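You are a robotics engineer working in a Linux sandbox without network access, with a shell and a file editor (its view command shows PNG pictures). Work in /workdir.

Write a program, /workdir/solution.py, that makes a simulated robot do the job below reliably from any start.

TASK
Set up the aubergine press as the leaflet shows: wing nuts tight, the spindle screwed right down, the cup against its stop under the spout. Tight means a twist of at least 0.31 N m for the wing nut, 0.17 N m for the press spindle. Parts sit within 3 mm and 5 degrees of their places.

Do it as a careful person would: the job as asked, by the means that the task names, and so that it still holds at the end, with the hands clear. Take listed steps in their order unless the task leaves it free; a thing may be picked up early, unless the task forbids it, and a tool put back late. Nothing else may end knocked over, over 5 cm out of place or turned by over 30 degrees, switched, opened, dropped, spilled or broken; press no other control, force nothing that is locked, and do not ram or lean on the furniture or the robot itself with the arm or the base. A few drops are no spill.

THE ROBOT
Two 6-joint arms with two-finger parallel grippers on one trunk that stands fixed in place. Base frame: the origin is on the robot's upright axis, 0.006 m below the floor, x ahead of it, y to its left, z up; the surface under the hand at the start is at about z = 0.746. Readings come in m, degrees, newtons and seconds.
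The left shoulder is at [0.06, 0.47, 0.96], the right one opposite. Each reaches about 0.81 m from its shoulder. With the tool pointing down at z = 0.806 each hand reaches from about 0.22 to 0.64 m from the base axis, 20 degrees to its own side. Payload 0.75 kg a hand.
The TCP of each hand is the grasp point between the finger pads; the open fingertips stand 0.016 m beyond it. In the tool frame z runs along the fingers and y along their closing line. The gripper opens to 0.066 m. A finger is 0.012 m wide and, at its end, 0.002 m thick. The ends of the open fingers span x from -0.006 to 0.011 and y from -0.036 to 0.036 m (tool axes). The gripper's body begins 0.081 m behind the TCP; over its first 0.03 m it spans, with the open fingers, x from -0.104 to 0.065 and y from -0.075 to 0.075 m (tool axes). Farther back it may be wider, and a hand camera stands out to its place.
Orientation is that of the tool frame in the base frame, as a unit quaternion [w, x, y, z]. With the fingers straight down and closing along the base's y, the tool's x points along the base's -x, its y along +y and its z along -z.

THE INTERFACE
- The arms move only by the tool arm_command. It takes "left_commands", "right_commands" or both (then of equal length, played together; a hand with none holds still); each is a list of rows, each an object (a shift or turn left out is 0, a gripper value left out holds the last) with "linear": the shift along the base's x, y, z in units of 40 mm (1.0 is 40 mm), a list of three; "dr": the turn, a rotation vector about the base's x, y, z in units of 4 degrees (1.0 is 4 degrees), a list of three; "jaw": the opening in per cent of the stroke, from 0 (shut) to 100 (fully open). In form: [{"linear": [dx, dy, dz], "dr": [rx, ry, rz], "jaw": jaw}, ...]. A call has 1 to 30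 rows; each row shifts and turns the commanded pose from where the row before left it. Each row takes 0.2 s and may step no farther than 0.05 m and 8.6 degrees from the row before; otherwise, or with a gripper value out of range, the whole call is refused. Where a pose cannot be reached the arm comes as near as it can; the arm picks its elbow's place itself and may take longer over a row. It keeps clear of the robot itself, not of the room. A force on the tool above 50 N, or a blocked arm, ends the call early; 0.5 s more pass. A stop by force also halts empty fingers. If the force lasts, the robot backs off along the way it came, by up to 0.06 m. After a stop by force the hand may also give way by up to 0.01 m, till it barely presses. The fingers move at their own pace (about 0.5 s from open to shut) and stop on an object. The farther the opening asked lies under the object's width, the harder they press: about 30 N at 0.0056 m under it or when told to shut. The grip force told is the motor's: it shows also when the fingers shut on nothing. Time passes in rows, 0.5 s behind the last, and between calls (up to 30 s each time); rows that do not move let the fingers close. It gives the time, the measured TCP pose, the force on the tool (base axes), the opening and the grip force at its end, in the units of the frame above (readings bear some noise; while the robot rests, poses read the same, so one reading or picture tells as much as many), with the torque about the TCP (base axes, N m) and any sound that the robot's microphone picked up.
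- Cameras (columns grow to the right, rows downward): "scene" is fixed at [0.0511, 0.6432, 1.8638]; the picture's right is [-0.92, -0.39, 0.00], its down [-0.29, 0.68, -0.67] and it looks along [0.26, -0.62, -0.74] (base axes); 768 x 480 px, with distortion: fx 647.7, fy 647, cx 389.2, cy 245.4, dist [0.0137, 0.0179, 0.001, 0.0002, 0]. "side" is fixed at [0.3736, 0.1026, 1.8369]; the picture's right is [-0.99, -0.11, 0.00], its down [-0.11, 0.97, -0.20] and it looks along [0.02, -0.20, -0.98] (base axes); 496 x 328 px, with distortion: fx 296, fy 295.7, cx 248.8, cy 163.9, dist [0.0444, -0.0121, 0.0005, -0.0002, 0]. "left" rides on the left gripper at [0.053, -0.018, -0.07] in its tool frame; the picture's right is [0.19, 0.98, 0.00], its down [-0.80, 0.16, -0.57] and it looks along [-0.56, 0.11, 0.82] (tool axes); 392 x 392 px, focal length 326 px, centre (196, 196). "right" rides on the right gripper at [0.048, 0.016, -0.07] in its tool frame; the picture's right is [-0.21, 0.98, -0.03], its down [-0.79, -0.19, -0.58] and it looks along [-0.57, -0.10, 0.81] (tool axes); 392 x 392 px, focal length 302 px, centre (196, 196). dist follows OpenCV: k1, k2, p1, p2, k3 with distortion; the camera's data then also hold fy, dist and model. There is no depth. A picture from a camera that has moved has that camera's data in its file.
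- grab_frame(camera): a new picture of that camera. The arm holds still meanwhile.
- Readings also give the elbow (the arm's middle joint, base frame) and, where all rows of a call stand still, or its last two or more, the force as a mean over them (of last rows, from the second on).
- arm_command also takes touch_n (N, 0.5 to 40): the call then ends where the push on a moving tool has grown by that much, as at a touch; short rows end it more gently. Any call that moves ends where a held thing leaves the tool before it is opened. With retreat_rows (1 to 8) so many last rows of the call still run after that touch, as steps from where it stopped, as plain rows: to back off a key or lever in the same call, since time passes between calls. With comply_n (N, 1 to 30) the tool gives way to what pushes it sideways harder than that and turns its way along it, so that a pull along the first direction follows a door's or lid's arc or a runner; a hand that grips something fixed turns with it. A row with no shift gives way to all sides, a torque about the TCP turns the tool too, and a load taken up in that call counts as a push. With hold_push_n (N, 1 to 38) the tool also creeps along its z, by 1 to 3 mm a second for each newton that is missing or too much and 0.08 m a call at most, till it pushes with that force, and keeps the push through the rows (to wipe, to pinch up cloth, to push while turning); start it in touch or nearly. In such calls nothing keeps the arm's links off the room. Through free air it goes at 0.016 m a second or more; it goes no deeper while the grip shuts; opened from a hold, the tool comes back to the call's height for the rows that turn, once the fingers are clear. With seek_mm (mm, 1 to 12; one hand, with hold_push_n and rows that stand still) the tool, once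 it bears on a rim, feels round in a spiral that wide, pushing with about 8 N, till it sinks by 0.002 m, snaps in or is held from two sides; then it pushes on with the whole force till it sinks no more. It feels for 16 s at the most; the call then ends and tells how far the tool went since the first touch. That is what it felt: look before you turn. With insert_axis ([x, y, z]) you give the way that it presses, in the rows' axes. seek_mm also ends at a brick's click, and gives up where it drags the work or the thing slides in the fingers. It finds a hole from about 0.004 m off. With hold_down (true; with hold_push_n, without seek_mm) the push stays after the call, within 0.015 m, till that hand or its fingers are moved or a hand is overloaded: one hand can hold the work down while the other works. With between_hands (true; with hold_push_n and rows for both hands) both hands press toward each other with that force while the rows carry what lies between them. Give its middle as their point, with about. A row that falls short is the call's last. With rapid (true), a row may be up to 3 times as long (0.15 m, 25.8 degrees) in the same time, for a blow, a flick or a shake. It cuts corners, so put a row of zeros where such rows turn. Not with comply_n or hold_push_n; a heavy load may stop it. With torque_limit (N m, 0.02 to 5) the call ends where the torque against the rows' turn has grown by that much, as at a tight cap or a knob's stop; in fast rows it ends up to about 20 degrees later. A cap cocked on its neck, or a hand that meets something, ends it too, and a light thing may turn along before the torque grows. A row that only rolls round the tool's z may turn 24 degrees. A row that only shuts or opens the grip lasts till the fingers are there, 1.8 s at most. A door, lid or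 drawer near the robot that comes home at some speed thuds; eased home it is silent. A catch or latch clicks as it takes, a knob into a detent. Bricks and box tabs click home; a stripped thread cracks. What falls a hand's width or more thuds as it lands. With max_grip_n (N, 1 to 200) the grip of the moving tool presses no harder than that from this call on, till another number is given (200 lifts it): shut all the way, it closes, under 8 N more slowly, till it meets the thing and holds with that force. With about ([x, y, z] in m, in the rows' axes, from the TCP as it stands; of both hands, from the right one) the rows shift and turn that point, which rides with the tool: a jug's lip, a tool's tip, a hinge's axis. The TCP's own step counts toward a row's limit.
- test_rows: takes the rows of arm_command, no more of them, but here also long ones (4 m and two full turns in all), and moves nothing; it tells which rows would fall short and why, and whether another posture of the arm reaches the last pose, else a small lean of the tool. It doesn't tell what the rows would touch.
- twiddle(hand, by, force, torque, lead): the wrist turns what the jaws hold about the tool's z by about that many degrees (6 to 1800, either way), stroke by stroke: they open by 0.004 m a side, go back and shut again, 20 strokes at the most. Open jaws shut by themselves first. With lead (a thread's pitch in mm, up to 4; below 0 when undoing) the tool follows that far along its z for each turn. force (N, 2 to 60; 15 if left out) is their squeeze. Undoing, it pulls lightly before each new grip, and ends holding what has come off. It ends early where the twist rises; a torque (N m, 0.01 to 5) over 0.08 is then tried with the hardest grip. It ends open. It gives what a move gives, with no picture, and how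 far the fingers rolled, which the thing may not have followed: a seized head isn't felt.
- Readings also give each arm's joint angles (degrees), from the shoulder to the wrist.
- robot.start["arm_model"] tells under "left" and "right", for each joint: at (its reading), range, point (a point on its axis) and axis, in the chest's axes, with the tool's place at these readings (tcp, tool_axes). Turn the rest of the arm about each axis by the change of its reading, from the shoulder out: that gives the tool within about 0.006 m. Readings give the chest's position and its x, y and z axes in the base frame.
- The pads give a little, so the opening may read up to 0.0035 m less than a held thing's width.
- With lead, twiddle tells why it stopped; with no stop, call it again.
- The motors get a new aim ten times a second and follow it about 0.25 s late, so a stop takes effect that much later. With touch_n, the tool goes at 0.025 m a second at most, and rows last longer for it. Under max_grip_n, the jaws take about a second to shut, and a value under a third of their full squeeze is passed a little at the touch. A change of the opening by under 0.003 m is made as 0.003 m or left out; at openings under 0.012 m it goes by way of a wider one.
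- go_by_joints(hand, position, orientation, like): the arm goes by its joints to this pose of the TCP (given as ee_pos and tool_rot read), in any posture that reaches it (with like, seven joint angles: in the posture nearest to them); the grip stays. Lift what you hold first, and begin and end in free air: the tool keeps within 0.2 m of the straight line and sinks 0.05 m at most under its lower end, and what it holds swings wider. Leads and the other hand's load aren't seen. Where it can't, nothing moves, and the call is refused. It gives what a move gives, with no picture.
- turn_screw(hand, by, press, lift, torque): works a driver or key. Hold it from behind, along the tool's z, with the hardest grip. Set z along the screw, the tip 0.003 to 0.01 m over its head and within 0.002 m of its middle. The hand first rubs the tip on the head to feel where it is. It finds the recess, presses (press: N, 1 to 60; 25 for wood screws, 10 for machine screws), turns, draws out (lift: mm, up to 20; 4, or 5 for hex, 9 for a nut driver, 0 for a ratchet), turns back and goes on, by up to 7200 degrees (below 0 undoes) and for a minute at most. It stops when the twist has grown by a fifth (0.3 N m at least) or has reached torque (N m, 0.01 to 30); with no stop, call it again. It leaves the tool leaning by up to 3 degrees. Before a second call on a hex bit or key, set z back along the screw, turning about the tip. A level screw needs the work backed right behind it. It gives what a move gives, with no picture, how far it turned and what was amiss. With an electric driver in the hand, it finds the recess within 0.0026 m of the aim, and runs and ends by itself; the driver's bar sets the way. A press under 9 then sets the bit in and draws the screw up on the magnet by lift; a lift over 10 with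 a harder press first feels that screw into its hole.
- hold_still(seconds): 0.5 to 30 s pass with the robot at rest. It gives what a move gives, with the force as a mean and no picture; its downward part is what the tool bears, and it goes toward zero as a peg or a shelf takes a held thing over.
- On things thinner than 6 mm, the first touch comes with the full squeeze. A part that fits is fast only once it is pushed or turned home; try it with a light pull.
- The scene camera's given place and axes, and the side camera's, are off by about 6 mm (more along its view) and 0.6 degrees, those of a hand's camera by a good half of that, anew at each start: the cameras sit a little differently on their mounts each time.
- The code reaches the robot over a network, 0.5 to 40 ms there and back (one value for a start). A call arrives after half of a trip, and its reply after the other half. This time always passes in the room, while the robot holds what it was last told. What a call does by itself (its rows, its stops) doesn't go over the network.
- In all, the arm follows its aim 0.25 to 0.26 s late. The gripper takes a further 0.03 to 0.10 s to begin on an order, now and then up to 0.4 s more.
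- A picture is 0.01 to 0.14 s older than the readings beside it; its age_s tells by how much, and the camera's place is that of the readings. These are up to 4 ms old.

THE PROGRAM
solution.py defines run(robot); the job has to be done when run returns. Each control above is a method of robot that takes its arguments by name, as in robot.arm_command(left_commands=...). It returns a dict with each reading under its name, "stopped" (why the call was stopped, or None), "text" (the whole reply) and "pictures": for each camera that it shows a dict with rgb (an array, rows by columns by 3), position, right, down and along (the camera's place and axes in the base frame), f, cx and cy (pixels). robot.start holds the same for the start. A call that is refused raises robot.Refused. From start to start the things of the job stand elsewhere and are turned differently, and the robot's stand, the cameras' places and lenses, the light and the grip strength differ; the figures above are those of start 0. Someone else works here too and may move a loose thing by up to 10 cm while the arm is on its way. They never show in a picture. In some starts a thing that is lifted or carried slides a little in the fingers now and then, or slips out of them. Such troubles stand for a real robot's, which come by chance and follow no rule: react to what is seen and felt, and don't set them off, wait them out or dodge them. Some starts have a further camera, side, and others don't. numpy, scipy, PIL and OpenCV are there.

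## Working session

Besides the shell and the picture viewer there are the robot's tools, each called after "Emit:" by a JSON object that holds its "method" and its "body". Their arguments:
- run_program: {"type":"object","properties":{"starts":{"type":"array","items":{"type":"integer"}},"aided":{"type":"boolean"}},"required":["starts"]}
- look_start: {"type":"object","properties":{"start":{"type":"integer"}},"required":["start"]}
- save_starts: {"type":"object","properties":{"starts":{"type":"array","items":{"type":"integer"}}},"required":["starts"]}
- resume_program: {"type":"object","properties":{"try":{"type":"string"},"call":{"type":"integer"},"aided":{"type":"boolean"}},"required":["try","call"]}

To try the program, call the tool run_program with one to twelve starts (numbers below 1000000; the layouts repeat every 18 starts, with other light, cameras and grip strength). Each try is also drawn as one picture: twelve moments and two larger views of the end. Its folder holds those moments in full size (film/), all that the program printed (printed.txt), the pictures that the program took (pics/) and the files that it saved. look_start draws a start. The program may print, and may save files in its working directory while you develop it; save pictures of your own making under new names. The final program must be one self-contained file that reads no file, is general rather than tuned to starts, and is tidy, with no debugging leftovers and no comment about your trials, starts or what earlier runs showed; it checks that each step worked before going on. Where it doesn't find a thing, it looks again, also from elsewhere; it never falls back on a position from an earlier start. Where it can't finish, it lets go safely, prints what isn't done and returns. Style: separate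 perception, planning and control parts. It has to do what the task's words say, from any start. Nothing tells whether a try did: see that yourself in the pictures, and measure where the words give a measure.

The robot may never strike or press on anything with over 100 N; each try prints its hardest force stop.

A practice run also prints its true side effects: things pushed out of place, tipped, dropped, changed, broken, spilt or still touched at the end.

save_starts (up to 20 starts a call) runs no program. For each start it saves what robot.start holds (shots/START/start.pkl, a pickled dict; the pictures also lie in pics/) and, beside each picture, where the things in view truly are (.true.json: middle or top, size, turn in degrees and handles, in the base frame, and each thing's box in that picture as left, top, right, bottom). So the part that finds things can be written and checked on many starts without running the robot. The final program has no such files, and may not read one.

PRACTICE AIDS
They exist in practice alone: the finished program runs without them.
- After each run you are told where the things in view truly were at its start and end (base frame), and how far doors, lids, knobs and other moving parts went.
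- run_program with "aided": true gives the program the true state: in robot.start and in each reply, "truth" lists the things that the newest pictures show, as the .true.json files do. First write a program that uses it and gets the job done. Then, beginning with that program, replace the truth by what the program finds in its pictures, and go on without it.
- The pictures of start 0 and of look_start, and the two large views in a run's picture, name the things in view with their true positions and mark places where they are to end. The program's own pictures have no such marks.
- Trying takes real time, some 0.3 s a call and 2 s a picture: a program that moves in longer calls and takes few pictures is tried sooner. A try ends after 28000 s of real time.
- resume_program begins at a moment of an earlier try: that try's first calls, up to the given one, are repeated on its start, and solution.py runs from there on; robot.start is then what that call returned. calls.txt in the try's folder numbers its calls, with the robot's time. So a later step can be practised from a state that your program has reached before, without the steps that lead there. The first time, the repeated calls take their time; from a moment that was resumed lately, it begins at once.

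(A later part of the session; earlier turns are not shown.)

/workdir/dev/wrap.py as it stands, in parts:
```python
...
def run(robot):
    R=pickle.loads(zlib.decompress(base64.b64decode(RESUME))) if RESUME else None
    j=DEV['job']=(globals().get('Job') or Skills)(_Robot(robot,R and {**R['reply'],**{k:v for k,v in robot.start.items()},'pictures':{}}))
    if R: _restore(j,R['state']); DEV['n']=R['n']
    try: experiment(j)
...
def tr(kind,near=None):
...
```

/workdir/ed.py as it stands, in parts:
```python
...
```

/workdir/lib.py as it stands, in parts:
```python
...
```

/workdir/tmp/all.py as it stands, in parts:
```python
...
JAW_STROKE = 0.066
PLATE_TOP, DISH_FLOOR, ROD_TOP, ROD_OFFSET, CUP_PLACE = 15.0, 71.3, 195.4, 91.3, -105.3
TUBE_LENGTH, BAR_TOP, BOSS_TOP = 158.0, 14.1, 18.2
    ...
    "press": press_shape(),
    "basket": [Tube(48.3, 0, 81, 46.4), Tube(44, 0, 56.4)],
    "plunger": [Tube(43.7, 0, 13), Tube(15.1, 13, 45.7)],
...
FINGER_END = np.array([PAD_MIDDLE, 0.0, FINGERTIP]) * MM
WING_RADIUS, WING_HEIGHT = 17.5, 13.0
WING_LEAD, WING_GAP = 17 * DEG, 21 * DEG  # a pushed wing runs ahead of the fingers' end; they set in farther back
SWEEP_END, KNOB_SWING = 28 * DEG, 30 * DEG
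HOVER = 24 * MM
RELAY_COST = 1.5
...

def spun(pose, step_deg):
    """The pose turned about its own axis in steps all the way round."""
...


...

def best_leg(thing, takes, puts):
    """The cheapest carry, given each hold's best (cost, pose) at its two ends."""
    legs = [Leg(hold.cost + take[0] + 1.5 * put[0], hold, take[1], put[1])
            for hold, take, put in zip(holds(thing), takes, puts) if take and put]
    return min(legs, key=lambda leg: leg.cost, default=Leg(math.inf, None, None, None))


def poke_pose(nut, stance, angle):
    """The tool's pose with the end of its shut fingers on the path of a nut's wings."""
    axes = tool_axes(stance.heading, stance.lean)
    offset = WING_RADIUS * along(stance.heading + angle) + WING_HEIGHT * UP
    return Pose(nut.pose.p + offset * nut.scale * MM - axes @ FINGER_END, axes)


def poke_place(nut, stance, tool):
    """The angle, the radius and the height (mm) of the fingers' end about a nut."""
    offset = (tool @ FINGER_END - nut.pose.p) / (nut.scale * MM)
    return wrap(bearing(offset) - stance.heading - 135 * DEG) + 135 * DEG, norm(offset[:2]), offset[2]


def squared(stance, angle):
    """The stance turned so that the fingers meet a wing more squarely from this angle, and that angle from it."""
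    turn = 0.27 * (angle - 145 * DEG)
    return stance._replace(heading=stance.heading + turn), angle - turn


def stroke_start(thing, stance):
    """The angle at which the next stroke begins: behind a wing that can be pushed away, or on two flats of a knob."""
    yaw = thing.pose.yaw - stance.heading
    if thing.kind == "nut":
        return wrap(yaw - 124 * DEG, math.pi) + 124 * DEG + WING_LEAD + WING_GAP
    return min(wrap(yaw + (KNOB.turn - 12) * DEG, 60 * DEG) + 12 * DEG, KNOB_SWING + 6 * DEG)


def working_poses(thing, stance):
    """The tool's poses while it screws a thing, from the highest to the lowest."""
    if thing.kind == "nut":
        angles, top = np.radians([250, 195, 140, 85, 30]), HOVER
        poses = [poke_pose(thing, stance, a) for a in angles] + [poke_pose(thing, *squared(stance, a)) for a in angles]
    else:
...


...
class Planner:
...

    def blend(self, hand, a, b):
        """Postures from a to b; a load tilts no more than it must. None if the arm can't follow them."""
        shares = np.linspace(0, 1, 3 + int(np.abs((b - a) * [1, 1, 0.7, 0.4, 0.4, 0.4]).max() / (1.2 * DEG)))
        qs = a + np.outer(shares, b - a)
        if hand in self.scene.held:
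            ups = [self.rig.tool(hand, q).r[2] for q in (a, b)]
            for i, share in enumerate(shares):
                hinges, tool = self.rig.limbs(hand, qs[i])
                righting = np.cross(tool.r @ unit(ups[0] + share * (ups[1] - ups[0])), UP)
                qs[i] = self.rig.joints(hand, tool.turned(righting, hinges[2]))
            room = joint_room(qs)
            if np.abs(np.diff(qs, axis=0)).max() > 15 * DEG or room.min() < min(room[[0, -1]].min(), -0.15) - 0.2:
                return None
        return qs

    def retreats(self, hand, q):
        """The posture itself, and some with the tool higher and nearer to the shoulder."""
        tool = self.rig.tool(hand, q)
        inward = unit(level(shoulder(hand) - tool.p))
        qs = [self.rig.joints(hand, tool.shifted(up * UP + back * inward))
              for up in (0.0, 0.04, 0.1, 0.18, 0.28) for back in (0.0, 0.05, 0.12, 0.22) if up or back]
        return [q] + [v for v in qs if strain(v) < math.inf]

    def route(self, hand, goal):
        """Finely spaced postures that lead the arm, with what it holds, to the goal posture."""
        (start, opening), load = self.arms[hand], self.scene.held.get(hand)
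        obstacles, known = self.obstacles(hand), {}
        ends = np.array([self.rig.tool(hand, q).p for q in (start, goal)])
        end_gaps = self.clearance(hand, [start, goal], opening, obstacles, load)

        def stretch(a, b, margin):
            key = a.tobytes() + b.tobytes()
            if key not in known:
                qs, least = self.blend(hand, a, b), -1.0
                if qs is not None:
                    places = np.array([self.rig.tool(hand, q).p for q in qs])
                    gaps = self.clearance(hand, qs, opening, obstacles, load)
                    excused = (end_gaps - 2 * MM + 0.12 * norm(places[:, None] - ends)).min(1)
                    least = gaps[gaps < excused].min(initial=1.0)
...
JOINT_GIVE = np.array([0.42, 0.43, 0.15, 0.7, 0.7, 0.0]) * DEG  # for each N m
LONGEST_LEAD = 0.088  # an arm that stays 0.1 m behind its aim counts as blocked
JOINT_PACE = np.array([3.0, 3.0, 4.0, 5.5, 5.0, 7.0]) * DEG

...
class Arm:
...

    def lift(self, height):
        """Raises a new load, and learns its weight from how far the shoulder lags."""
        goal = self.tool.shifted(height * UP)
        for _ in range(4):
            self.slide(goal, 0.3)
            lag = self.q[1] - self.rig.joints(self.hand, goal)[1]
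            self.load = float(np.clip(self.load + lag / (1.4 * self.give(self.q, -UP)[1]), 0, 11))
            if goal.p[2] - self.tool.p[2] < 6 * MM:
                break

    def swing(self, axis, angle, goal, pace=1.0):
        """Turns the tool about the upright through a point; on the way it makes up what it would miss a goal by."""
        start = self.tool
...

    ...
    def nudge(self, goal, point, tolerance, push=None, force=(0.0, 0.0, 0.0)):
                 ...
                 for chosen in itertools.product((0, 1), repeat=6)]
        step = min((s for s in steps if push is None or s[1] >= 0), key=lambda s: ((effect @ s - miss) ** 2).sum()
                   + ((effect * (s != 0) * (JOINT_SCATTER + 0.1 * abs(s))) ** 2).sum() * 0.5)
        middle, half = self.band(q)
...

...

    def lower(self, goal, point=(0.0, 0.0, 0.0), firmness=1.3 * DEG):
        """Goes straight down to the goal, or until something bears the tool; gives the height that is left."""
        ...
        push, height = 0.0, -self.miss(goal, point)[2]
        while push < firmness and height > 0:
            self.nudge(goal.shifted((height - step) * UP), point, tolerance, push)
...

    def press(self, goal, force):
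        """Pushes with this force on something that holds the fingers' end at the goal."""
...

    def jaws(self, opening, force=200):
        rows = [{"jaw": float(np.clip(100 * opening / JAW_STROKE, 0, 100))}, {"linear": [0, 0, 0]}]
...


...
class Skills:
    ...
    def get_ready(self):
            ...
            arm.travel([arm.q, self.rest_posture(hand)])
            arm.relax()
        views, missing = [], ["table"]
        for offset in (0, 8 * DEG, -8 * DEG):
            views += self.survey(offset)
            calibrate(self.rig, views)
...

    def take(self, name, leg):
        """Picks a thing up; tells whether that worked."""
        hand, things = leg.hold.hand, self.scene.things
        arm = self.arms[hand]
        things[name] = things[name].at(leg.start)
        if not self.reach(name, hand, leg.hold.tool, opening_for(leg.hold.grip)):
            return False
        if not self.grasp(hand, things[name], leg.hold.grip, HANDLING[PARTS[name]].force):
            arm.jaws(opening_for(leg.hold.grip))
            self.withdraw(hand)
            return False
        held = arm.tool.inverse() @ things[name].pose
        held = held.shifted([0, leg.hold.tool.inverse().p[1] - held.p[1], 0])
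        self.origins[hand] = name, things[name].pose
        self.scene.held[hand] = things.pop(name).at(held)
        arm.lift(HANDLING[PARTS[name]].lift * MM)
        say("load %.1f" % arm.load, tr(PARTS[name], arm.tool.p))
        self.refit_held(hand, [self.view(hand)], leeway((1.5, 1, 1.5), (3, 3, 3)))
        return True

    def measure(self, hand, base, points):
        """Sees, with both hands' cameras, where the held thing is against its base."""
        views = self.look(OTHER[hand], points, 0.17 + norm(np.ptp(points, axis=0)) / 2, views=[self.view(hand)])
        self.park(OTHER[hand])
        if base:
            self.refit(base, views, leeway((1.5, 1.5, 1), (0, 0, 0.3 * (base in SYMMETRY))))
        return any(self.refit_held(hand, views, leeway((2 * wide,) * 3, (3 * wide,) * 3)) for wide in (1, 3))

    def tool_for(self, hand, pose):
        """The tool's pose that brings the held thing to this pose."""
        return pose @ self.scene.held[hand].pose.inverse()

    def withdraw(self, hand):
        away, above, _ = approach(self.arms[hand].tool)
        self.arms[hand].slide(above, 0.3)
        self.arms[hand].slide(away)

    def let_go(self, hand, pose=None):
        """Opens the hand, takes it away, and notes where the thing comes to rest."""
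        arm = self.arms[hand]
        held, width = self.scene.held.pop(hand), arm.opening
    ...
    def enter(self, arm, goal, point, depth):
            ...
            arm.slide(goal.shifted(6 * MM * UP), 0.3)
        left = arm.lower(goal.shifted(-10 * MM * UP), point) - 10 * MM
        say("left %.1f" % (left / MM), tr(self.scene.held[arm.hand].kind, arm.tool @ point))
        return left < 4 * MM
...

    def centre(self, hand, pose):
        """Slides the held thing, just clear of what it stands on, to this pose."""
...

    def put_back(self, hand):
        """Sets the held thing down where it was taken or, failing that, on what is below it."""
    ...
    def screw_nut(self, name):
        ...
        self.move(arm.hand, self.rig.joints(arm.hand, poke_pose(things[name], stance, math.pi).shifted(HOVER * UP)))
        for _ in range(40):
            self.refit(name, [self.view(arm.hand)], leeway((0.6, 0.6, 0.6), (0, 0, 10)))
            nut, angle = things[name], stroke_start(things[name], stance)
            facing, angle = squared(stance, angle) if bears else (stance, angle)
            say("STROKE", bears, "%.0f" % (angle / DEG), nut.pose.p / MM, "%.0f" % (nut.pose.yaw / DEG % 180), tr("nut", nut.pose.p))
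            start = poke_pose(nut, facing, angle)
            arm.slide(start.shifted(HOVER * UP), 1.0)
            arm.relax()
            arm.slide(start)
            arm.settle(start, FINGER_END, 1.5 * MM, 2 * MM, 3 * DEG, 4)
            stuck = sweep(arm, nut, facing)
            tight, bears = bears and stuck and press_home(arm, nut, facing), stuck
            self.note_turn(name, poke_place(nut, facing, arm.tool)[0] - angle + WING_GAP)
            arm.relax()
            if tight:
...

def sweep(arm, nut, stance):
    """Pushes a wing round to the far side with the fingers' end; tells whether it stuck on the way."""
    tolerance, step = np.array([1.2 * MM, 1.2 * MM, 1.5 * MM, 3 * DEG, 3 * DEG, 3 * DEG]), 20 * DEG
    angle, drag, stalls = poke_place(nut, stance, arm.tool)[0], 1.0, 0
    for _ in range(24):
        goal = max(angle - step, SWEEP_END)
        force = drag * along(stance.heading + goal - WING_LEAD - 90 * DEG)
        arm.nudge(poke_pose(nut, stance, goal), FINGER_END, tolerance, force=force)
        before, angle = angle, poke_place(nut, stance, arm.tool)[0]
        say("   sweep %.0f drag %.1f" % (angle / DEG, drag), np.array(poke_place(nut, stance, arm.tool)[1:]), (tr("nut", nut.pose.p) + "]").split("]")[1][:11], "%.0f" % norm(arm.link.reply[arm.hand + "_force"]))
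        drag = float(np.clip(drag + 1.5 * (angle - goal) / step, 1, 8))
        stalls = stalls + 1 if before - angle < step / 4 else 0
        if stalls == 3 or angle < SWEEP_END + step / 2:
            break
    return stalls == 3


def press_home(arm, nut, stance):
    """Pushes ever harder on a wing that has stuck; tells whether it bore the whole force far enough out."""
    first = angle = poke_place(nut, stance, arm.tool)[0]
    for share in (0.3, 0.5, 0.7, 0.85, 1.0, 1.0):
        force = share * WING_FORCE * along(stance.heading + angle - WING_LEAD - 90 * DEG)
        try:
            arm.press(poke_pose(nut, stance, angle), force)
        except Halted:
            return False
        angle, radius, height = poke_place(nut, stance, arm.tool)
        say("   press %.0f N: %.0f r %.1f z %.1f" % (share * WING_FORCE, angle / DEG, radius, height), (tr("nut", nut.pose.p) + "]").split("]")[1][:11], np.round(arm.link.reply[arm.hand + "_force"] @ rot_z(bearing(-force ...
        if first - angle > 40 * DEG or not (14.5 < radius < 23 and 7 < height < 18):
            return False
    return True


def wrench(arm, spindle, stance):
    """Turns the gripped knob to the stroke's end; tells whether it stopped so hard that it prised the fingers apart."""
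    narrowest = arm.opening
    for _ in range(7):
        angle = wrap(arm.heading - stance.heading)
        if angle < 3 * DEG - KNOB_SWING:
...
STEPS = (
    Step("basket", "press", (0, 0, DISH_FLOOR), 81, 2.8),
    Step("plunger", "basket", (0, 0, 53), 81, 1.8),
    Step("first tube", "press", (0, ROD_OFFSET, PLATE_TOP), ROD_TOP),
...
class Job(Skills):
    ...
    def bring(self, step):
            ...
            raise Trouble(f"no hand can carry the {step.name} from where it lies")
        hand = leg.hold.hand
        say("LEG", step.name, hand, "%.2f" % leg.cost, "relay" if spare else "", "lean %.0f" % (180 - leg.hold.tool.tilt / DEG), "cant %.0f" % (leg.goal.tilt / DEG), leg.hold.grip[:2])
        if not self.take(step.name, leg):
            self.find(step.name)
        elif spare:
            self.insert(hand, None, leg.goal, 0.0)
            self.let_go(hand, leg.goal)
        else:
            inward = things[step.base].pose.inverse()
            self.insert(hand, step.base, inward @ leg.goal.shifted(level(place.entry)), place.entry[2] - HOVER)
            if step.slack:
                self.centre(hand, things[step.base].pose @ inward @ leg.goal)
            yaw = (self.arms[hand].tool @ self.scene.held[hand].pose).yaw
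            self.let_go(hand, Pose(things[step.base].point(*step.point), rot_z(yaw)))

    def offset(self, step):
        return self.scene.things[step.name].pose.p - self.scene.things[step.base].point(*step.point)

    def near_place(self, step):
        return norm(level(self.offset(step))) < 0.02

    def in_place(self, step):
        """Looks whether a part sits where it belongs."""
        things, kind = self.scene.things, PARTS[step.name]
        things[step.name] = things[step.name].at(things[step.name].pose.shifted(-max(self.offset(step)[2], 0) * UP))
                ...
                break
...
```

View /workdir/tmp/a.png

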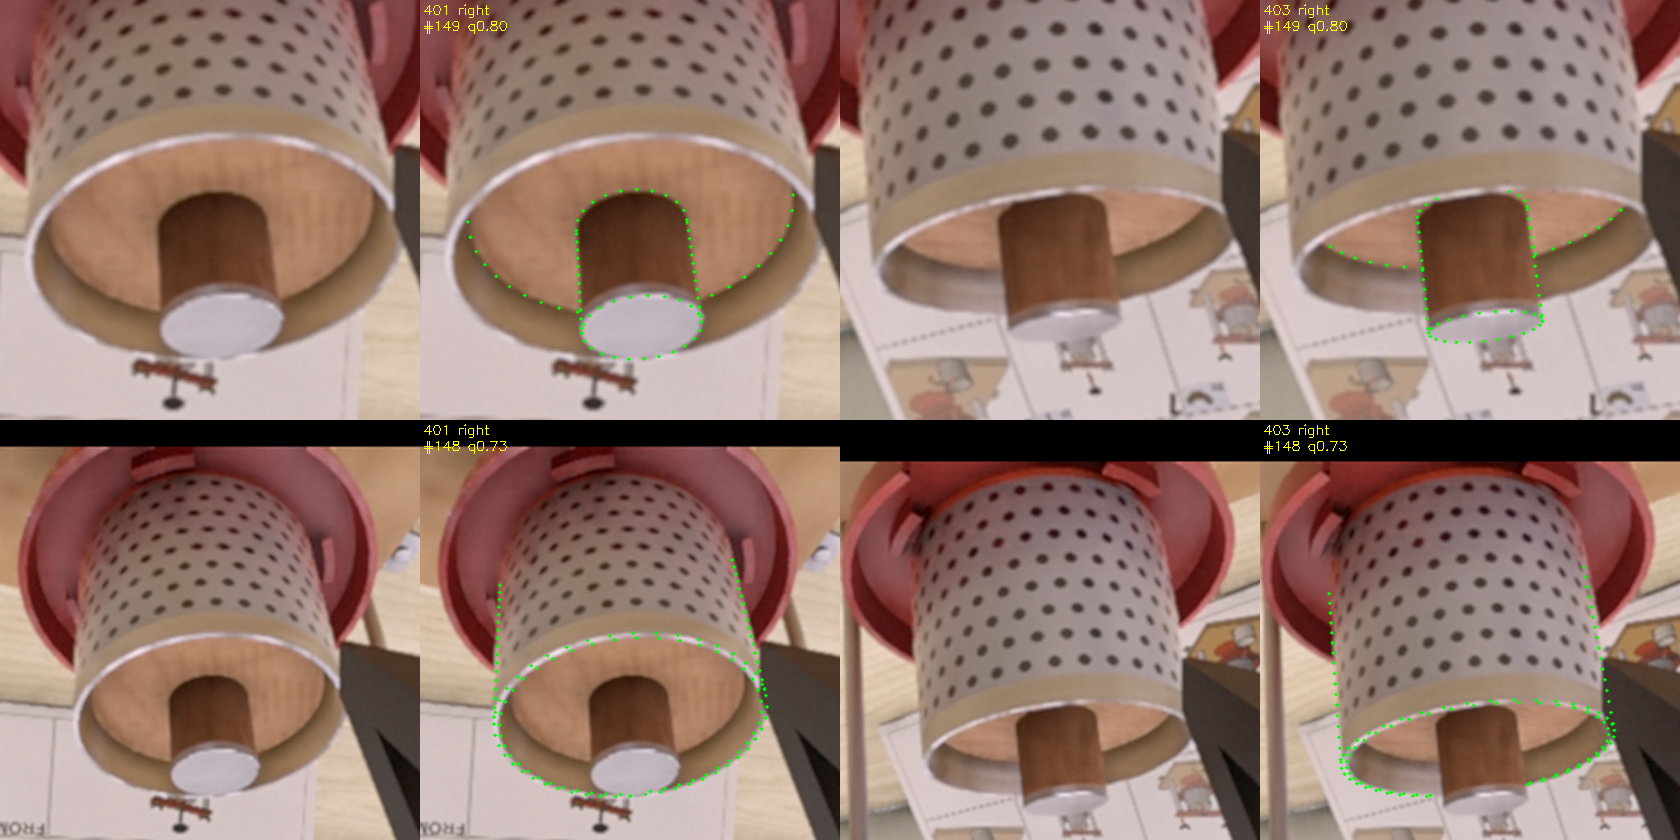

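```bash
cd /workdir && cat > tmp/bias.py <<'EOF'
from rl import *
from rl import _tp
np.set_printoptions(precision=2,suppress=True,linewidth=250)
runs=['014_start%d'%i for i in (0,6,8,9,10,11,12,16,17)]+['022_start%d'%i for i in (21,22,24,26,28,35)]
VAR={'now':(48.3,81,46.4),'b47':(48.3,81,47.1),'r48.7':(48.7,81,47.2),'h81.6':(48.3,81.6,46.4),'all':(48.6,81.4,47.3),'r49':(49,81,47.6)}
def one(run):
    R=Run(run); out={}
    c=None
    for n in sorted(R.calls)[::-1]:
        T=R.truth(n,'tube')
        if len(T)==2: c=np.mean([t['centre'] for t in T],0); break
    for n in sorted(R.calls)[::-1]:
        T=R.truth(n,'nut')
        if len(T)==2:
            cn=np.mean([t['centre'] for t in T],0)
            if norm((cn-c)[:2])<0.003: c=cn
            break
    f=[f for f in R.fits if f['thing'][0]=='plunger' and not f['hand'] and 'in_place' in R.calls[f['n']]['where']][-1]
    n=f['n']; sc=R.scene(n); views=[R.view(k,sc.rig) for k in f['views']]
    P=EdgeFit(sc.rig,sc.things['press'],views,leeway((1.5,1.5,1),(0,0,0.3)),sc.others('press')).thing
    tb,tp=R.truth(n,'basket')[0],R.truth(n,'plunger')[0]
    d=(_tp(f['thing']).pose.p-P.pose.p); out['plunger']=np.r_[(d-(np.array(tp['centre'])-c))[:2]/MM,d[2]/MM/P.scale,0]
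    for k,(r,h,b) in VAR.items():
        g=sc.things['basket']; g=Thing('basket',g.pose,g.scale,[Tube(r,0,h,b),Tube(44,0,56.4)])
        F=EdgeFit(sc.rig,g,views,upright_leeway('basket',2)+leeway((0,0,1),(1,1,0)),sc.others('basket'))
        d=F.thing.pose@[0,0,0.04]-P.pose.p; out[k]=np.r_[(d-(np.array(tb['centre'])-c))[:2]/MM,(d[2]-0.04)/MM/P.scale,F.quality]
    return out
if __name__=='__main__':
    from multiprocessing import Pool
    res=Pool(2).map(one,runs)
    for k in res[0]:
        a=np.array([r[k] for r in res]); print(k,a.mean(0),a.std(0))
EOF
./py tmp/bias.py
```

```text
plunger [  0.5   -0.21 124.68   0.  ] [0.56 0.61 0.21 0.  ]
now [-0.62 -0.02 72.27  0.78] [0.4  0.47 0.32 0.04]
b47 [-0.44  0.01 72.1   0.79] [0.44 0.47 0.26 0.04]
r48.7 [-0.02 -0.16 71.85  0.81] [0.36 0.38 0.21 0.04]
h81.6 [-0.62 -0.02 71.7   0.78] [0.41 0.38 0.3  0.03]
all [-0.12 -0.13 71.49  0.8 ] [0.39 0.39 0.25 0.04]
r49 [ 0.39 -0.3  71.54  0.8 ] [0.37 0.47 0.27 0.04]
```

```bash
cd /workdir && cat > tmp/e.py <<'EOF'
from ed import *
sub('b','Tube(48.3, 0, 81, 46.4)','Tube(48.7, 0, 81, 47.2)')
sub('b','15.0, 71.3, 195.4','15.0, 71.8, 195.4')
# ---- planning
between('f','WING_RADIUS, WING_HEIGHT = ','HOVER = 24','''WING_SPOT = np.array([16.5, 6.0, 13.0])  # where the fingers' end is as it pushes a wing: along it, behind it, up (mm)
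PRESS_SPOT = np.array([17.5, 6.0, 10.5])  # a hard push begins lower, for the fingers rise with it
WING_GAP, SWEEP_END, KNOB_SWING = 18 * DEG, 8 * DEG, 30 * DEG
BASKET_WEIGHT = 6.3  # N at the most; the other parts are light
''')
sub('f','''def spun(pose, step_deg):''','''def lifting_power(hand, tool):
    """The weight (N) that the shoulder's motor can raise there, against the friction that comes with it."""
    arm_lever, load_lever = (norm(level(tool @ [0, 0, z] - shoulder(hand))) for z in (-0.1, 0.0))
    return (7.0 - 7.8 * arm_lever) / load_lever


def spun(pose, step_deg):''')
between('f','def best_leg(','def working_poses','''def best_leg(thing, takes, puts):
    """The cheapest carry, given each hold's best (cost, pose) at its two ends."""
    legs = []
    for hold, take, put in zip(holds(thing), takes, puts):
        if take and put:
            overload = max(BASKET_WEIGHT * (thing.kind == "basket") - lifting_power(hold.hand, take[1] @ hold.tool), 0)
            legs.append(Leg(hold.cost + take[0] + 1.5 * (put[0] + overload), hold, take[1], put[1]))
    return min(legs, key=lambda leg: leg.cost, default=Leg(math.inf, None, None, None))


def poke_pose(nut, stance, angle, spot=WING_SPOT):
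    """The tool's pose with the end of its shut fingers behind a wing that stands at this angle."""
    axes = tool_axes(stance.heading, stance.lean)
    return Pose(nut.pose.p + rot_z(stance.heading + angle) @ spot * nut.scale * MM - axes @ FINGER_END, axes)


def poke_place(nut, stance, tool):
    """The angle of a wing that the fingers' end touches, and how far out and how high (mm) it does so."""
    offset = (tool @ FINGER_END - nut.pose.p) / (nut.scale * MM)
    out = math.sqrt(max(norm(offset[:2]) ** 2 - WING_SPOT[1] ** 2, 0))
    angle = bearing(offset) - math.atan2(WING_SPOT[1], out) - stance.heading
    return wrap(angle - 115 * DEG) + 115 * DEG, out, offset[2]


def squared(stance, angle):
    """The stance turned so that the fingers meet a wing more squarely from this angle, and that angle from it."""
    turn = 0.27 * (angle - 125 * DEG)
    return stance._replace(heading=stance.heading + turn), angle - turn


def stroke_start(thing, stance):
    """The angle at which the next stroke begins: behind a wing that can be pushed away, or on two flats of a knob."""
    yaw = thing.pose.yaw - stance.heading
    if thing.kind == "nut":
        return wrap(yaw - 124 * DEG, math.pi) + 124 * DEG + WING_GAP
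    return min(wrap(yaw + (KNOB.turn - 12) * DEG, 60 * DEG) + 12 * DEG, KNOB_SWING + 6 * DEG)


''')
sub('f','np.radians([250, 195, 140, 85, 30])','np.radians([230, 175, 120, 65, 10])')
between('f','    def blend(self','    def retreats','''    def blend(self, hand, a, b):
        """Postures from a to b; a load tilts no more than it must. None if the arm can't follow them."""
        shares = np.linspace(0, 1, 3 + int(np.abs((b - a) * [1, 1, 0.7, 0.4, 0.4, 0.4]).max() / (1.2 * DEG)))
        qs = a + np.outer(shares, b - a)
        if hand in self.scene.held:
            ups = [self.rig.tool(hand, q).r[2] for q in (a, b)]
            for i, share in enumerate(shares):
                hinges, tool = self.rig.limbs(hand, qs[i])
                righting = np.cross(tool.r @ unit(ups[0] + share * (ups[1] - ups[0])), UP)
                qs[i] = self.rig.joints(hand, tool.turned(righting, hinges[2]))
            room = joint_room(qs)
            if np.abs(np.diff(qs, axis=0)).max() > 15 * DEG or room.min() < min(room[[0, -1]].min(), -0.15) - 0.2:
                return None
            if self.scene.held[hand].kind == "basket" and self.overtaxes(hand, qs):
                return None
        return qs

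    def overtaxes(self, hand, qs):
        """Whether the shoulder has to raise the basket where it may be too weak, and is weaker than where it is now."""
        now, *powers = (lifting_power(hand, forward(hand, q)) for q in (self.arms[hand][0], *qs[1:]))
        rises = np.maximum(-np.diff(qs[:, 1]), 0)
        return rises[np.less(powers, min(BASKET_WEIGHT, now - 0.1))].sum() > 1 * DEG

    def drag(self, hand):
        """The tool's pose after drawing its load over the table, past the other things, to where it lifts best."""
        (q, opening), load, options = self.arms[hand], self.scene.held[hand], []
        tool, obstacles = self.rig.tool(hand, q), self.obstacles(hand)
        for turn, length in itertools.product(range(-60, 61, 20), (0.03, 0.06, 0.09)):
            goal = tool.shifted(length * along(bearing(shoulder(hand) - tool.p) + turn * DEG))
            qs = [self.rig.joints(hand, pose) for pose in straight(tool, goal, 6)[1:]]
            options.append((max(map(strain, qs)) - lifting_power(hand, goal), goal, qs))
        best = cheapest(options, lambda goal, qs: crowding(
            self.clearance(hand, qs, opening, obstacles, load, floor=-0.05).min(), 5 * MM, 15 * MM))
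        if best is None:
            raise Trouble(f"the {load.kind} can't be drawn nearer")
        return best[1]

''')
# ---- control
between('g','    def lift(self','    def swing','''    def lift(self, height):
        """Raises a new load, and learns its weight from how far the shoulder lags; tells whether it came up."""
        goal = self.tool.shifted(height * UP)
        for _ in range(4):
            self.slide(goal, 0.3)
            lag, short = self.q[1] - self.rig.joints(self.hand, goal)[1], goal.p[2] - self.tool.p[2]
            self.load = float(np.clip(self.load + lag / (1.4 * self.give(self.q, -UP)[1]), 0, BASKET_WEIGHT))
            if short < 6 * MM or self.q[1] - self.aim[1] > SHOULDER_LIMIT:
                break
        return short < height / 2

''')
sub('g','LONGEST_LEAD = 0.088  # an arm that stays 0.1 m behind its aim counts as blocked\n','''LONGEST_LEAD = 0.085  # an arm that stays 0.1 m behind its aim counts as blocked
SHOULDER_LIMIT = 4.7 * DEG  # a shoulder that lags by this much is giving all it has
''')
sub('g','''        step = min((s for s in steps if push is None or s[1] >= 0), key=lambda s: ((effect @ s - miss) ** 2).sum()
''','''        may_rise = push is None and self.load < lifting_power(self.hand, self.tool)
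        step = min((s for s in steps if may_rise or s[1] >= 0), key=lambda s: ((effect @ s - miss) ** 2).sum()
''')
between('g','    def press(self','    def jaws','''    def press(self, force):
        """Pushes with this force on what the fingers' end touches."""
        q = self.q
        lead = self.give(q, force)
        lead *= min(1.0, LONGEST_LEAD / norm(jacobian(self.hand, q)[:3] @ lead))
        self.send([q - self.band(q)[0] + lead], rest=2)

''')
# ---- skills
between('h','    def take(self','    def tool_for','''    def take(self, name, leg):
        """Takes hold of a thing; tells whether that worked."""
        hand, things = leg.hold.hand, self.scene.things
        arm = self.arms[hand]
        things[name] = things[name].at(leg.start)
        if not self.reach(name, hand, leg.hold.tool, opening_for(leg.hold.grip)):
            return False
        if not self.grasp(hand, things[name], leg.hold.grip, HANDLING[PARTS[name]].force):
            arm.jaws(opening_for(leg.hold.grip))
            self.withdraw(hand)
            return False
        held = arm.tool.inverse() @ things[name].pose
        held = held.shifted([0, leg.hold.tool.inverse().p[1] - held.p[1], 0])
        self.origins[hand] = name, things[name].pose
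        self.scene.held[hand] = things.pop(name).at(held)
        return True

    def hoist(self, hand):
        """Lifts the held thing; where it is too heavy for that, draws it nearer first."""
        arm, kind = self.arms[hand], self.scene.held[hand].kind
        for _ in range(3):
            start = arm.tool
            if arm.lift(HANDLING[kind].lift * MM):
                say("load %.1f" % arm.load, tr(kind, arm.tool.p))
                self.refit_held(hand, [self.view(hand)], leeway((1.5, 1, 1.5), (3, 3, 3)))
                return
            say("TOO HEAVY", (arm.tool.p - start.p) / MM, tr(kind, arm.tool.p))
            arm.load /= 2
            arm.slide(start, 0.3)
            arm.slide(self.plan.drag(hand), 0.3)
            self.origins[hand] = self.origins[hand][0], self.origins[hand][1].shifted(level(arm.tool.p - start.p))
            say("dragged", (arm.tool.p - start.p) / MM, tr(kind, arm.tool.p))
        raise Trouble(f"the {kind} can't be lifted")

    def refit_base(self, base, views):
        """Corrects where the press stands, and the part of it that takes the next one."""
        for name in dict.fromkeys(("press", base)):
            self.refit(name, views, leeway((1.5, 1.5, 1), (0, 0, 0.3 * (name in SYMMETRY))))

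    def measure(self, hand, base, points):
        """Sees, with both hands' cameras, where the held thing is against its base."""
        views = self.look(OTHER[hand], points, 0.17 + norm(np.ptp(points, axis=0)) / 2, views=[self.view(hand)])
        self.park(OTHER[hand])
        if base:
            self.refit_base(base, views)
        return any(self.refit_held(hand, views, leeway((2 * wide,) * 3, (3 * wide,) * 3)) for wide in (1, 3))

''')
sub('h','''        left = arm.lower(goal.shifted(-10 * MM * UP), point) - 10 * MM
''','''        kind = self.scene.held[arm.hand].kind
        beyond = (10 if kind in THREADS else 4) * MM
        left = arm.lower(goal.shifted(-beyond * UP), point, gently=kind == "cup") - beyond
''')
sub('g','''    def lower(self, goal, point=(0.0, 0.0, 0.0), firmness=1.3 * DEG):''','''    def lower(self, goal, point=(0.0, 0.0, 0.0), gently=False):''')
sub('g','''        while push < firmness and height > 0:''','''        while push < (0.8 if gently else 1.3) * DEG and height > 0:''')
between('h','    def centre(self','    def put_back','''    def centre(self, hand, spot):
        """Slides the held thing, just clear of what it stands on, to this spot."""
        arm, held = self.arms[hand], self.scene.held[hand].pose
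        now = arm.tool @ held
        goal = self.tool_for(hand, Pose(level(spot) + (now.p[2] + 1.5 * MM) * UP, rot_z(now.yaw)))
        way = level(goal.p - arm.tool.p)
        if norm(way) > 8 * MM:
            arm.slide(goal.shifted(-4 * MM * unit(way)), 0.15)
        arm.settle(goal, held.p, 0.6 * MM, 1.2 * MM, tries=8)
        say("centred", arm.miss(goal, held.p)[:3] / MM, tr(self.scene.held[hand].kind, arm.tool @ held.p))

''')
between('h','        for _ in range(40):\n            self.refit(name, [self.view(arm.hand)], leeway((0.6','            arm.relax()\n            if tight:\n                return self.withdraw(arm.hand)\n            arm.slide(arm.tool.shifted(HOVER','''        for _ in range(40):
            self.refit(name, [self.view(arm.hand)], leeway((0.6, 0.6, 0.6), (0, 0, 10)))
            nut, angle = things[name], stroke_start(things[name], stance)
            facing, angle = squared(stance, angle) if bears else (stance, angle)
            say("STROKE", bears, "%.0f" % (angle / DEG), nut.pose.p / MM, "%.0f" % (nut.pose.yaw / DEG % 180), tr("nut", nut.pose.p))
            start = poke_pose(nut, facing, angle, PRESS_SPOT if bears else WING_SPOT)
            arm.slide(start.shifted(HOVER * UP), 1.0)
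            arm.relax()
            arm.slide(start)
            arm.settle(start, FINGER_END, 1.5 * MM, 2 * MM, 3 * DEG, 4)
            tight = bears and press_home(arm, nut, facing, angle - WING_GAP)
            bears = not bears and sweep(arm, nut, facing)
            self.note_turn(name, poke_place(nut, facing, arm.tool)[0] - angle + WING_GAP)
''')
between('h','def sweep(arm','def wrench','''def sweep(arm, nut, stance):
    """Pushes a wing round to the far side with the fingers' end; tells whether it stuck on the way."""
    tolerance, step = np.array([1.2 * MM, 1.2 * MM, 1.5 * MM, 3 * DEG, 3 * DEG, 3 * DEG]), 20 * DEG
    angle, drag, stalls = poke_place(nut, stance, arm.tool)[0], 1.0, 0
    for _ in range(24):
        goal = max(angle - step, SWEEP_END)
        force = drag * along(stance.heading + goal - 90 * DEG)
        arm.nudge(poke_pose(nut, stance, goal), FINGER_END, tolerance, force=force)
        before, (angle, out, _) = angle, poke_place(nut, stance, arm.tool)
        say("   sweep %.0f drag %.1f" % (angle / DEG, drag), np.array(poke_place(nut, stance, arm.tool)[1:]), (tr("nut", nut.pose.p) + "]").split("]")[1][:11], "%.0f" % norm(arm.link.reply[arm.hand + "_force"]))
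        drag = float(np.clip(drag + 1.5 * (angle - goal) / step, 1, 8))
        stalls = stalls + 1 if before - angle < step / 4 else 0
        if stalls == 3 or abs(out - WING_SPOT[0]) > 4.5:  # the fingers may slide along a wing that has stuck
            return True
        if angle < SWEEP_END + step / 2:
            break
    return False


def press_home(arm, nut, stance, wing):
    """Pushes ever harder on the wing at this angle; tells whether it bore the whole force far enough out."""
    arm.settle(poke_pose(nut, stance, wing + 5 * DEG, PRESS_SPOT), FINGER_END, 0.8 * MM, 1.2 * MM, 3 * DEG, 6)
    arm.relax()
    way = along(stance.heading + wing - 94 * DEG)
    say("   set %.0f:" % (wing / DEG), np.array(poke_place(nut, stance, arm.tool)) / [DEG, 1, 1])
    for share in (0.12, 0.25, 0.4, 0.55, 0.7, 0.85, 1.0, 1.0):
        try:
            arm.press(share * WING_FORCE * way)
        except Halted:
            return False
        angle, out, height = poke_place(nut, stance, arm.tool)
        say("   press %.0f N: %.0f r %.1f z %.1f" % (share * WING_FORCE, angle / DEG, out, height), (tr("nut", nut.pose.p) + "]").split("]")[1][:11], np.round(arm.link.reply[arm.hand + "_force"] @ rot_z(bearing(-way))), (arm.aim + arm.band(arm.q)[0] - arm.q) / DEG)
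        if wing - angle > 35 * DEG or not (14 < out < 22 and 6 < height < 18):
            return False
    return True


''')
# ---- job
between('i','        if not self.take(step.name, leg):','    def near_place','''        if not self.take(step.name, leg):
            return self.find(step.name)
        if not (step.run_up and under):
            self.hoist(hand)
            if spare:
                self.insert(hand, None, leg.goal, 0.0)
                return self.let_go(hand, leg.goal)
            seat = things[step.base].pose.inverse() @ leg.goal.shifted(level(place.entry))
            self.insert(hand, step.base, seat, place.entry[2] - HOVER)
        if step.slack:
            self.centre(hand, self.spot(step))
        self.let_go(hand, Pose(self.spot(step), rot_z((self.arms[hand].tool @ self.scene.held[hand].pose).yaw)))

    def spot(self, step):
        """Where a part is to end; one that nothing centres is lined up with the press itself."""
        press, base = (self.scene.things[name] for name in ("press", step.base))
        return base.point(*step.point) + bool(step.slack) * level(press.pose.p - base.pose.p)

    def offset(self, step):
        return self.scene.things[step.name].pose.p - self.spot(step)

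''')
sub('i','''        hand = leg.hold.hand
''','''        hand, under_spout = leg.hold.hand, step.run_up and self.near_place(step)
''')
sub('i','if not (step.run_up and under):','if not under_spout:')
sub('i','''            self.refit(step.base, views[-2:], leeway((1.5, 1.5, 1), (0, 0, 0.3 * (step.base in SYMMETRY))))
''','''            self.refit_base(step.base, views[-2:])
''')
sub('i','81, 2.8),','81, 2.2),'); sub('i','81, 1.8),','81, 2.2),')
EOF
./py tmp/e.py && python3 build.py final && cat lib.py | head -20 && (time ./py tmp/plan.py) 2>&1 | cut -c1-60
```

```text
ATTR? {'detectAndCompute', 'pt', '_replace'}
unused set()
long [168, 893, 986, 993, 1016]
import glob,pickle,json,time,sys,os
_src=''.join(open(f).read() for f in sorted(glob.glob('/workdir/src/[a-z]_*.py')))
open('/workdir/tmp/all.py','w').write(_src)
exec(compile(_src,'/workdir/tmp/all.py','exec'))
np.set_printoptions(precision=2,suppress=True,linewidth=220)
from mont import mont
 0 sket l20 0.1 r10 0.0|nger r42 0.5|tube r70 0.7|tube r50 0
 1 sket l38 0.8|nger l35 0.2|tube r50 0.4 l50 0.2|tube r50 0
 2 sket l45 1.7|nger l42 0.4|tube r50 0.3 l50 0.3|tube r60 0
 3 sket l10 0.0 r20 0.2|nger l54 1.2|tube r78 2.2|tube r50 0
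 4 sket l20 0.3 r30 0.4|nger l42 0.7 r35 0.2|tube r78 2.6|tu
 5 sket l10 0.0 r30 0.6|nger l46 0.5|tube r50 0.3 l60 0.4|tu
 6 sket l45 1.7|nger l42 0.4|tube r50 0.3 l50 0.3|tube r50 0
 7 sket l20 0.2 r20 0.1|nger l54 1.6|tube r50 0.3 l70 0.6|tu
 8 sket l10 0.0 r20 0.3|nger l50 0.8|tube r50 0.3 l60 0.4|tu
 9 sket l20 2.3 r20 0.1|nger l50 2.1 r25 0.1|tube r78 1.3|tu
10 sket l45 2.3|nger l46 0.4|tube r50 0.3 l50 0.3|tube r50 0
11 sket l10 0.0 r30 0.6|nger l50 1.0|tube r50 0.3 l60 0.4|tu
12 sket l10 0.1 r30 0.5|nger l50 1.5|tube r50 0.4 l60 0.5|tu
13 sket l10 0.0 r38 0.7|nger l46 0.5|tube r50 0.3 l50 0.4|tu
14 sket l10 0.0 r30 0.8|nger l46 0.4|tube r50 0.4 l50 0.3|tu
15 sket l20 0.5 r30 0.4|nger l54 1.9|tube r50 0.3 l60 0.6|tu
16 sket l10 0.0 r30 0.4|nger l54 1.2|tube r78 2.1|tube r50 0
17 sket l45 2.5|nger l46 0.4|tube r50 0.3 l50 0.3|tube r50 0

real	1m29.053s
user	2m51.090s
sys	0m0.333s
```

```bash
cd /workdir && cat build.py; for r in 21 22 28 35; do grep -B0 "STROKE" runs/022_start$r/say.txt | awk -v r=$r '{if($3=="True"&&p=="False"&&!(seen[int(substr($1,2)/1000)]++))print r,pl; p=$3; pl=$0}' | cut -c1-100; done
cat > tmp/routes.py <<'EOF'
from plan import *
def one(s):
    rig,sc,pl=load(s); st=STEPS[0]; p=place_of(st,sc); o='%2d'%s
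    rest={h:inverse(h,Pose(shoulder(h)+[0.24,0.1*SIDE[h],0.13],tool_axes(20*DEG*SIDE[h],0))) for h in SIDE}
    for k in range(3):
        cost,leg,spare=pl.carry('basket',p); h=leg.hold.hand
        th=sc.things.pop('basket'); sc.held[h]=th.at(leg.hold.tool.inverse())
        a=leg.start@leg.hold.tool; b=(leg.goal@leg.hold.tool).shifted((HOVER if spare else p.entry[2])*UP)
        pl.note_arms({**rest,h:rig.joints(h,a)},{x:0.004 for x in SIDE})
        try: d=pl.drag(h); d='drag %.1f'%lifting_power(h,d)
        except Trouble: d='nodrag'
        pl.note_arms({**rest,h:rig.joints(h,a.shifted(0.035*UP))},{x:0.004 for x in SIDE}); t=time.time()
        try:
            qs=pl.route(h,rig.joints(h,b)); r='len %d top %.2f minq2 %.0f'%(len(qs),max(forward(h,q).p[2] for q in qs),qs[:,1].min()/DEG)
        except Trouble as e: r='NO ROUTE'
        o+=' | %s power %.1f->%.1f %s %s %s %.1fs'%(h,lifting_power(h,a),lifting_power(h,b),leg.goal.p[:2],d,r,time.time()-t)
        sc.held.clear(); sc.things['basket']=th.at(leg.goal)
        if not spare: break
    return o
if __name__=='__main__':
    from multiprocessing import Pool
    for l in Pool(2).imap(one,range(18)): print(l,flush=True)
EOF
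./py tmp/routes.py
```

```text
#!/usr/bin/env python3
"""build.py final | build.py EXP [RUN CALL]"""
import sys,glob,pickle,zlib,base64,re
src=''.join(open(f).read() for f in sorted(glob.glob('/workdir/src/[a-z]_*.py')))
if sys.argv[1]=='final':
    src=re.sub(r'(?m)^ *say\(.*\n','',src)
else:
    R=None
    if len(sys.argv)>2:
        C=pickle.load(open(f'/workdir/runs/{sys.argv[2]}/log.pkl','rb'))['calls']; n=int(sys.argv[3]); C=[c for c in C if c['n']<=n]
        print(C[-1]['n'],C[-1]['name'],C[-1]['where'])
        rep=[c['reply'] for c in C if 'left_ee_pos' in c['reply']][-1]
        R=base64.b64encode(zlib.compress(pickle.dumps(dict(n=n,state=C[-1]['state'],reply=rep)))).decode()
    src+=open('/workdir/dev/wrap.py').read()+f'RESUME={R!r}\n'+open(f'/workdir/exp/{sys.argv[1]}.py').read()
import lint; lint.check(src,sys.argv[1]=='final'); compile(src,'solution.py','exec'); open('/workdir/solution.py','w').write(src)
 0 | left power 6.4->4.8 [ 0.29 -0.06] drag 9.4 len 29 top 0.89 minq2 27 0.1s | right power 7.5->5.0 [ 0.53 -0.17] drag 10.8 len 39 top 0.96 minq2 16 0.4s
 1 | left power 8.4->3.8 [0.55 0.03] drag 11.9 len 76 top 1.14 minq2 4 4.8s
 2 | left power 7.9->3.5 [0.58 0.01] drag 11.5 len 75 top 1.14 minq2 4 3.7s
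 3 | left power 6.4->4.9 [ 0.29 -0.04] drag 9.6 len 29 top 0.88 minq2 30 0.1s | right power 6.5->4.2 [ 0.55 -0.08] drag 7.4 len 42 top 0.95 minq2 20 0.2s
 4 | left power 6.1->4.6 [ 0.31 -0.06] drag 9.1 len 31 top 0.88 minq2 28 0.1s | right power 8.5->4.2 [ 0.58 -0.1 ] drag 12.7 len 41 top 0.96 minq2 9 0.6s
 5 | left power 6.5->4.6 [ 0.29 -0.06] drag 9.7 len 49 top 0.96 minq2 13 0.6s | right power 7.0->3.8 [ 0.55 -0.03] drag 8.9 len 49 top 0.96 minq2 15 0.3s
 6 | left power 7.5->3.4 [ 0.56 -0.01] drag 11.0 len 77 top 1.13 minq2 9 4.7s
 7 | left power 6.2->5.1 [ 0.31 -0.04] drag 8.9 len 33 top 0.88 minq2 28 0.2s | right power 6.5->4.2 [ 0.55 -0.09] drag 9.6 len 38 top 0.95 minq2 19 0.3s
 8 | left power 6.4->5.0 [ 0.29 -0.04] drag 9.5 len 34 top 0.88 minq2 30 0.1s | right power 6.7->4.1 [ 0.55 -0.07] drag 9.7 len 40 top 0.95 minq2 18 0.3s
 9 | left power 4.8->5.1 [ 0.31 -0.04] drag 5.8 len 34 top 0.90 minq2 35 0.1s | right power 6.5->4.5 [ 0.54 -0.13] drag 9.6 len 37 top 0.96 minq2 19 0.3s
10 | left power 6.8->3.2 [ 0.58 -0.  ] drag 9.9 len 85 top 1.19 minq2 14 3.8s
11 | left power 8.4->4.4 [ 0.31 -0.06] drag 12.6 len 38 top 0.89 minq2 20 0.2s | right power 8.4->3.9 [ 0.56 -0.05] drag 12.5 len 51 top 1.04 minq2 6 0.7s
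12 | left power 6.2->4.4 [ 0.31 -0.06] drag 9.2 len 38 top 0.89 minq2 28 0.2s | right power 8.4->4.0 [ 0.56 -0.06] drag 12.5 len 52 top 1.03 minq2 6 0.6s
13 | left power 7.7->5.4 [ 0.29 -0.02] drag 11.5 len 33 top 0.89 minq2 23 0.1s | right power 7.7->3.9 [ 0.55 -0.03] drag 11.4 len 49 top 1.04 minq2 7 0.6s
14 | left power 6.8->4.8 [ 0.31 -0.04] drag 9.1 len 36 top 0.87 minq2 29 0.2s | right power 7.9->3.7 [ 0.55 -0.03] drag 11.6 len 51 top 1.02 minq2 9 0.6s
15 | left power 6.0->4.6 [ 0.31 -0.06] drag 8.9 len 24 top 0.89 minq2 26 0.1s | right power 6.4->4.2 [ 0.56 -0.08] drag 9.5 len 71 top 1.03 minq2 8 2.0s
16 | left power 6.6->4.8 [ 0.31 -0.04] drag 9.8 len 25 top 0.89 minq2 26 0.2s | right power 7.9->4.2 [ 0.56 -0.07] drag 11.7 len 39 top 0.95 minq2 12 0.6s
17 | left power 6.1->3.3 [ 0.57 -0.02] drag 8.9 len 73 top 1.10 minq2 28 5.0s
```

```bash
cd /workdir && for r in 21 22 28 35; do grep "STROKE\|STANCE" runs/022_start$r/say.txt | awk -v r=$r '/STANCE/{s=0} {if($3=="True"&&p=="False"&&!s++)print r,pl; p=$3; pl=$0}' | cut -c1-100; done
cat > tmp/e.py <<'EOF'
from ed import *
between('/workdir/build.py','    R=None\n','    src+=open','''    R={}
    for run,n in zip(sys.argv[2::2],sys.argv[3::2]):
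        C=pickle.load(open(f'/workdir/runs/{run}/log.pkl','rb'))['calls']; n=int(n); C=[c for c in C if c['n']<=n]
        print(C[-1]['n'],C[-1]['name'],C[-1]['where'])
        rep=[c['reply'] for c in C if 'left_ee_pos' in c['reply']][-1]
        R[rep['clock']]=dict(n=n,state=C[-1]['state'],reply=rep)
    R=base64.b64encode(zlib.compress(pickle.dumps(R))).decode() if R else None
''')
sub('/workdir/dev/wrap.py',"if RESUME else None\n","if RESUME else None\n    if R: R=R[min(R,key=lambda c:abs(c-robot.start['clock']))]\n")
EOF
./py tmp/e.py
cat > exp/n1.py <<'EOF'
def experiment(j):
    name=[s.name for s in STEPS if s.name in j.scene.loose][0]
    for h,a in j.arms.items(): a.relax()
    for k in range(3):
        say('=====',name,k); j.screw_nut(name)
    j.clear_hands()
EOF
./py tmp/cl.py 022_start28 right 1120 1130 | cut -c1-60
```

```text
21 [822] STROKE False 240 [566.8   10.62 921.57] 159 [0.567, 0.009, 0.932] yaw -20.0 tilt 0 z [0.921
21 [1341] STROKE False 221 [ 542.22 -171.97  922.57] 35 [0.543, -0.171, 0.932] yaw 36.0 tilt 0 z [0.
22 [875] STROKE False 243 [591.17 -11.51 927.25] 65 [0.591, -0.013, 0.94] yaw -115.0 tilt 0 z [0.929
22 [1178] STROKE False 225 [ 561.56 -190.71  929.26] 36 [0.563, -0.192, 0.94] yaw -143.0 tilt 0 z [0
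28 [762] STROKE False 236 [581.11  82.87 915.08] 162 [0.581, 0.08, 0.924] yaw 161.0 tilt 0 z [0.913,
28 [1127] STROKE False 235 [574.64 -89.51 914.1 ] 54 [0.575, -0.09, 0.924] yaw -126.0 tilt 0 z [0.91
28 [1516] STROKE False 138 [576.27 -88.48 913.01] 137 [0.575, -0.09, 0.924] yaw 138.0 tilt 0 z [0.91
28 [2079] STROKE False 134 [576.29 -88.79 913.37] 133 [0.575, -0.09, 0.924] yaw 133.0 tilt 0 z [0.91
28 [2620] STROKE False 127 [575.87 -88.89 913.39] 126 [0.575, -0.09, 0.924] yaw 126.0 tilt 0 z [0.91
28 [3173] STROKE False 114 [576.04 -88.95 913.16] 112 [0.575, -0.09, 0.924] yaw 112.0 tilt 0 z [0.91
35 [641] STROKE False 113 [569.31  74.07 920.21] 37 [0.569, 0.072, 0.93] yaw -144.0 tilt 0 z [0.919,
35 [1129] STROKE False 239 [ 565.19 -104.72  920.33] 57 [0.566, -0.105, 0.931] yaw -122.0 tilt 0 z [
1120 sweep>nudge [559.8 -84.1 945.2] q [33. 73.  3. 34.] a-q
1121 sweep>nudge [564.7 -81.6 945.3] q [34. 73.  2. 32.] a-q
1122 sweep>nudge [570.  -80.2 945.4] q [34. 73.  2. 30.] a-q
1123 sweep>nudge [573.4 -81.  940. ] q [35. 73.  0. 29.] a-q
1124 screw_nut>relax [573.6 -80.5 940.2] q [35. 73.  1. 29.]
1125 <lambda> [573.2 -80.5 965.9] q [33. 71.  1. 32.] a-q [ 
1126 <lambda> [ 554.3 -103.4  966. ] q [30. 73. -1. 40.] a-q
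1128 <lambda> [ 567.3 -110.3  964.5] q [32. 71.  1. 41.] a-q
1129 screw_nut>relax [ 566.5 -110.6  963.9] q [32. 71.  1. 4
1130 <lambda> [ 568.4 -109.8  940.6] q [33. 73.  1. 38.] a-q
```

```bash
cd /workdir && python3 build.py n1 022_start28 1126 022_start21 821 022_start35 1128 022_start22 1177
```

```text
1126 arm_command experiment>work>assemble>tighten>screw_nut>slide>persist><lambda>>travel>follow
821 arm_command experiment>work>assemble>tighten>screw_nut>slide>persist><lambda>>travel>follow
1128 arm_command experiment>work>assemble>tighten>screw_nut>slide>persist><lambda>>travel>follow
1177 arm_command experiment>work>assemble>tighten>screw_nut>slide>persist><lambda>>travel>follow
ATTR? {'_replace', 'detectAndCompute', 'pt'}
```

Emit:
{"method": "resume_program", "body": {"try": "022_start28", "call": 1126, "aided": true}}

```text
start 28: the program ran to its end; ended at 2321 s after 490 calls; force stops 0; side effects: none; picture: runs/023_start28/film.png
truly, at the start (base frame, m): press basket middle [0.449, 0.197, 0.775], turned -118.0 degrees; wooden plunger middle [0.621, 0.241, 0.759], turned -88.0 degrees; spacer tube middle [0.552, -0.236, 0.841], turned 58.0 degrees; spacer tube middle [0.577, -0.255, 0.841], turned -81.0 degrees; crossbar middle [0.442, -0.301, 0.746], turned -97.0 degrees; drip cup middle [0.715, 0.271, 0.756], turned -59.0 degrees; wing nut middle [0.428, 0.324, 0.748], turned -102.0 degrees; wing nut middle [0.643, 0.345, 0.748], turned -124.0 degrees; press spindle middle [0.613, -0.332, 0.787], turned 8.0 degrees
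truly, at the end (base frame, m): press basket middle [0.577, -0.006, 0.843], turned -46.0 degrees; wooden plunger middle [0.577, -0.006, 0.876], turned -60.0 degrees; spacer tube middle [0.581, 0.08, 0.826], turned -168.0 degrees; spacer tube middle [0.576, -0.09, 0.826], turned -62.0 degrees; crossbar middle [0.578, -0.005, 0.908], turned -92.0 degrees; drip cup middle [0.715, 0.271, 0.756], turned -59.0 degrees; wing nut middle [0.575, -0.09, 0.924], turned 138.0 degrees; wing nut middle [0.581, 0.08, 0.924], turned 74.0 degrees; press spindle middle [0.613, -0.332, 0.787], turned 8.0 degrees; peg block middle [0.591, -0.279, 0.763], turned -67.0 degrees; press leaflet middle [0.855, -0.11, 0.873], turned -104.0 degrees
FAILED 1616 Trouble('the second nut does not get tight') screw_nut
```

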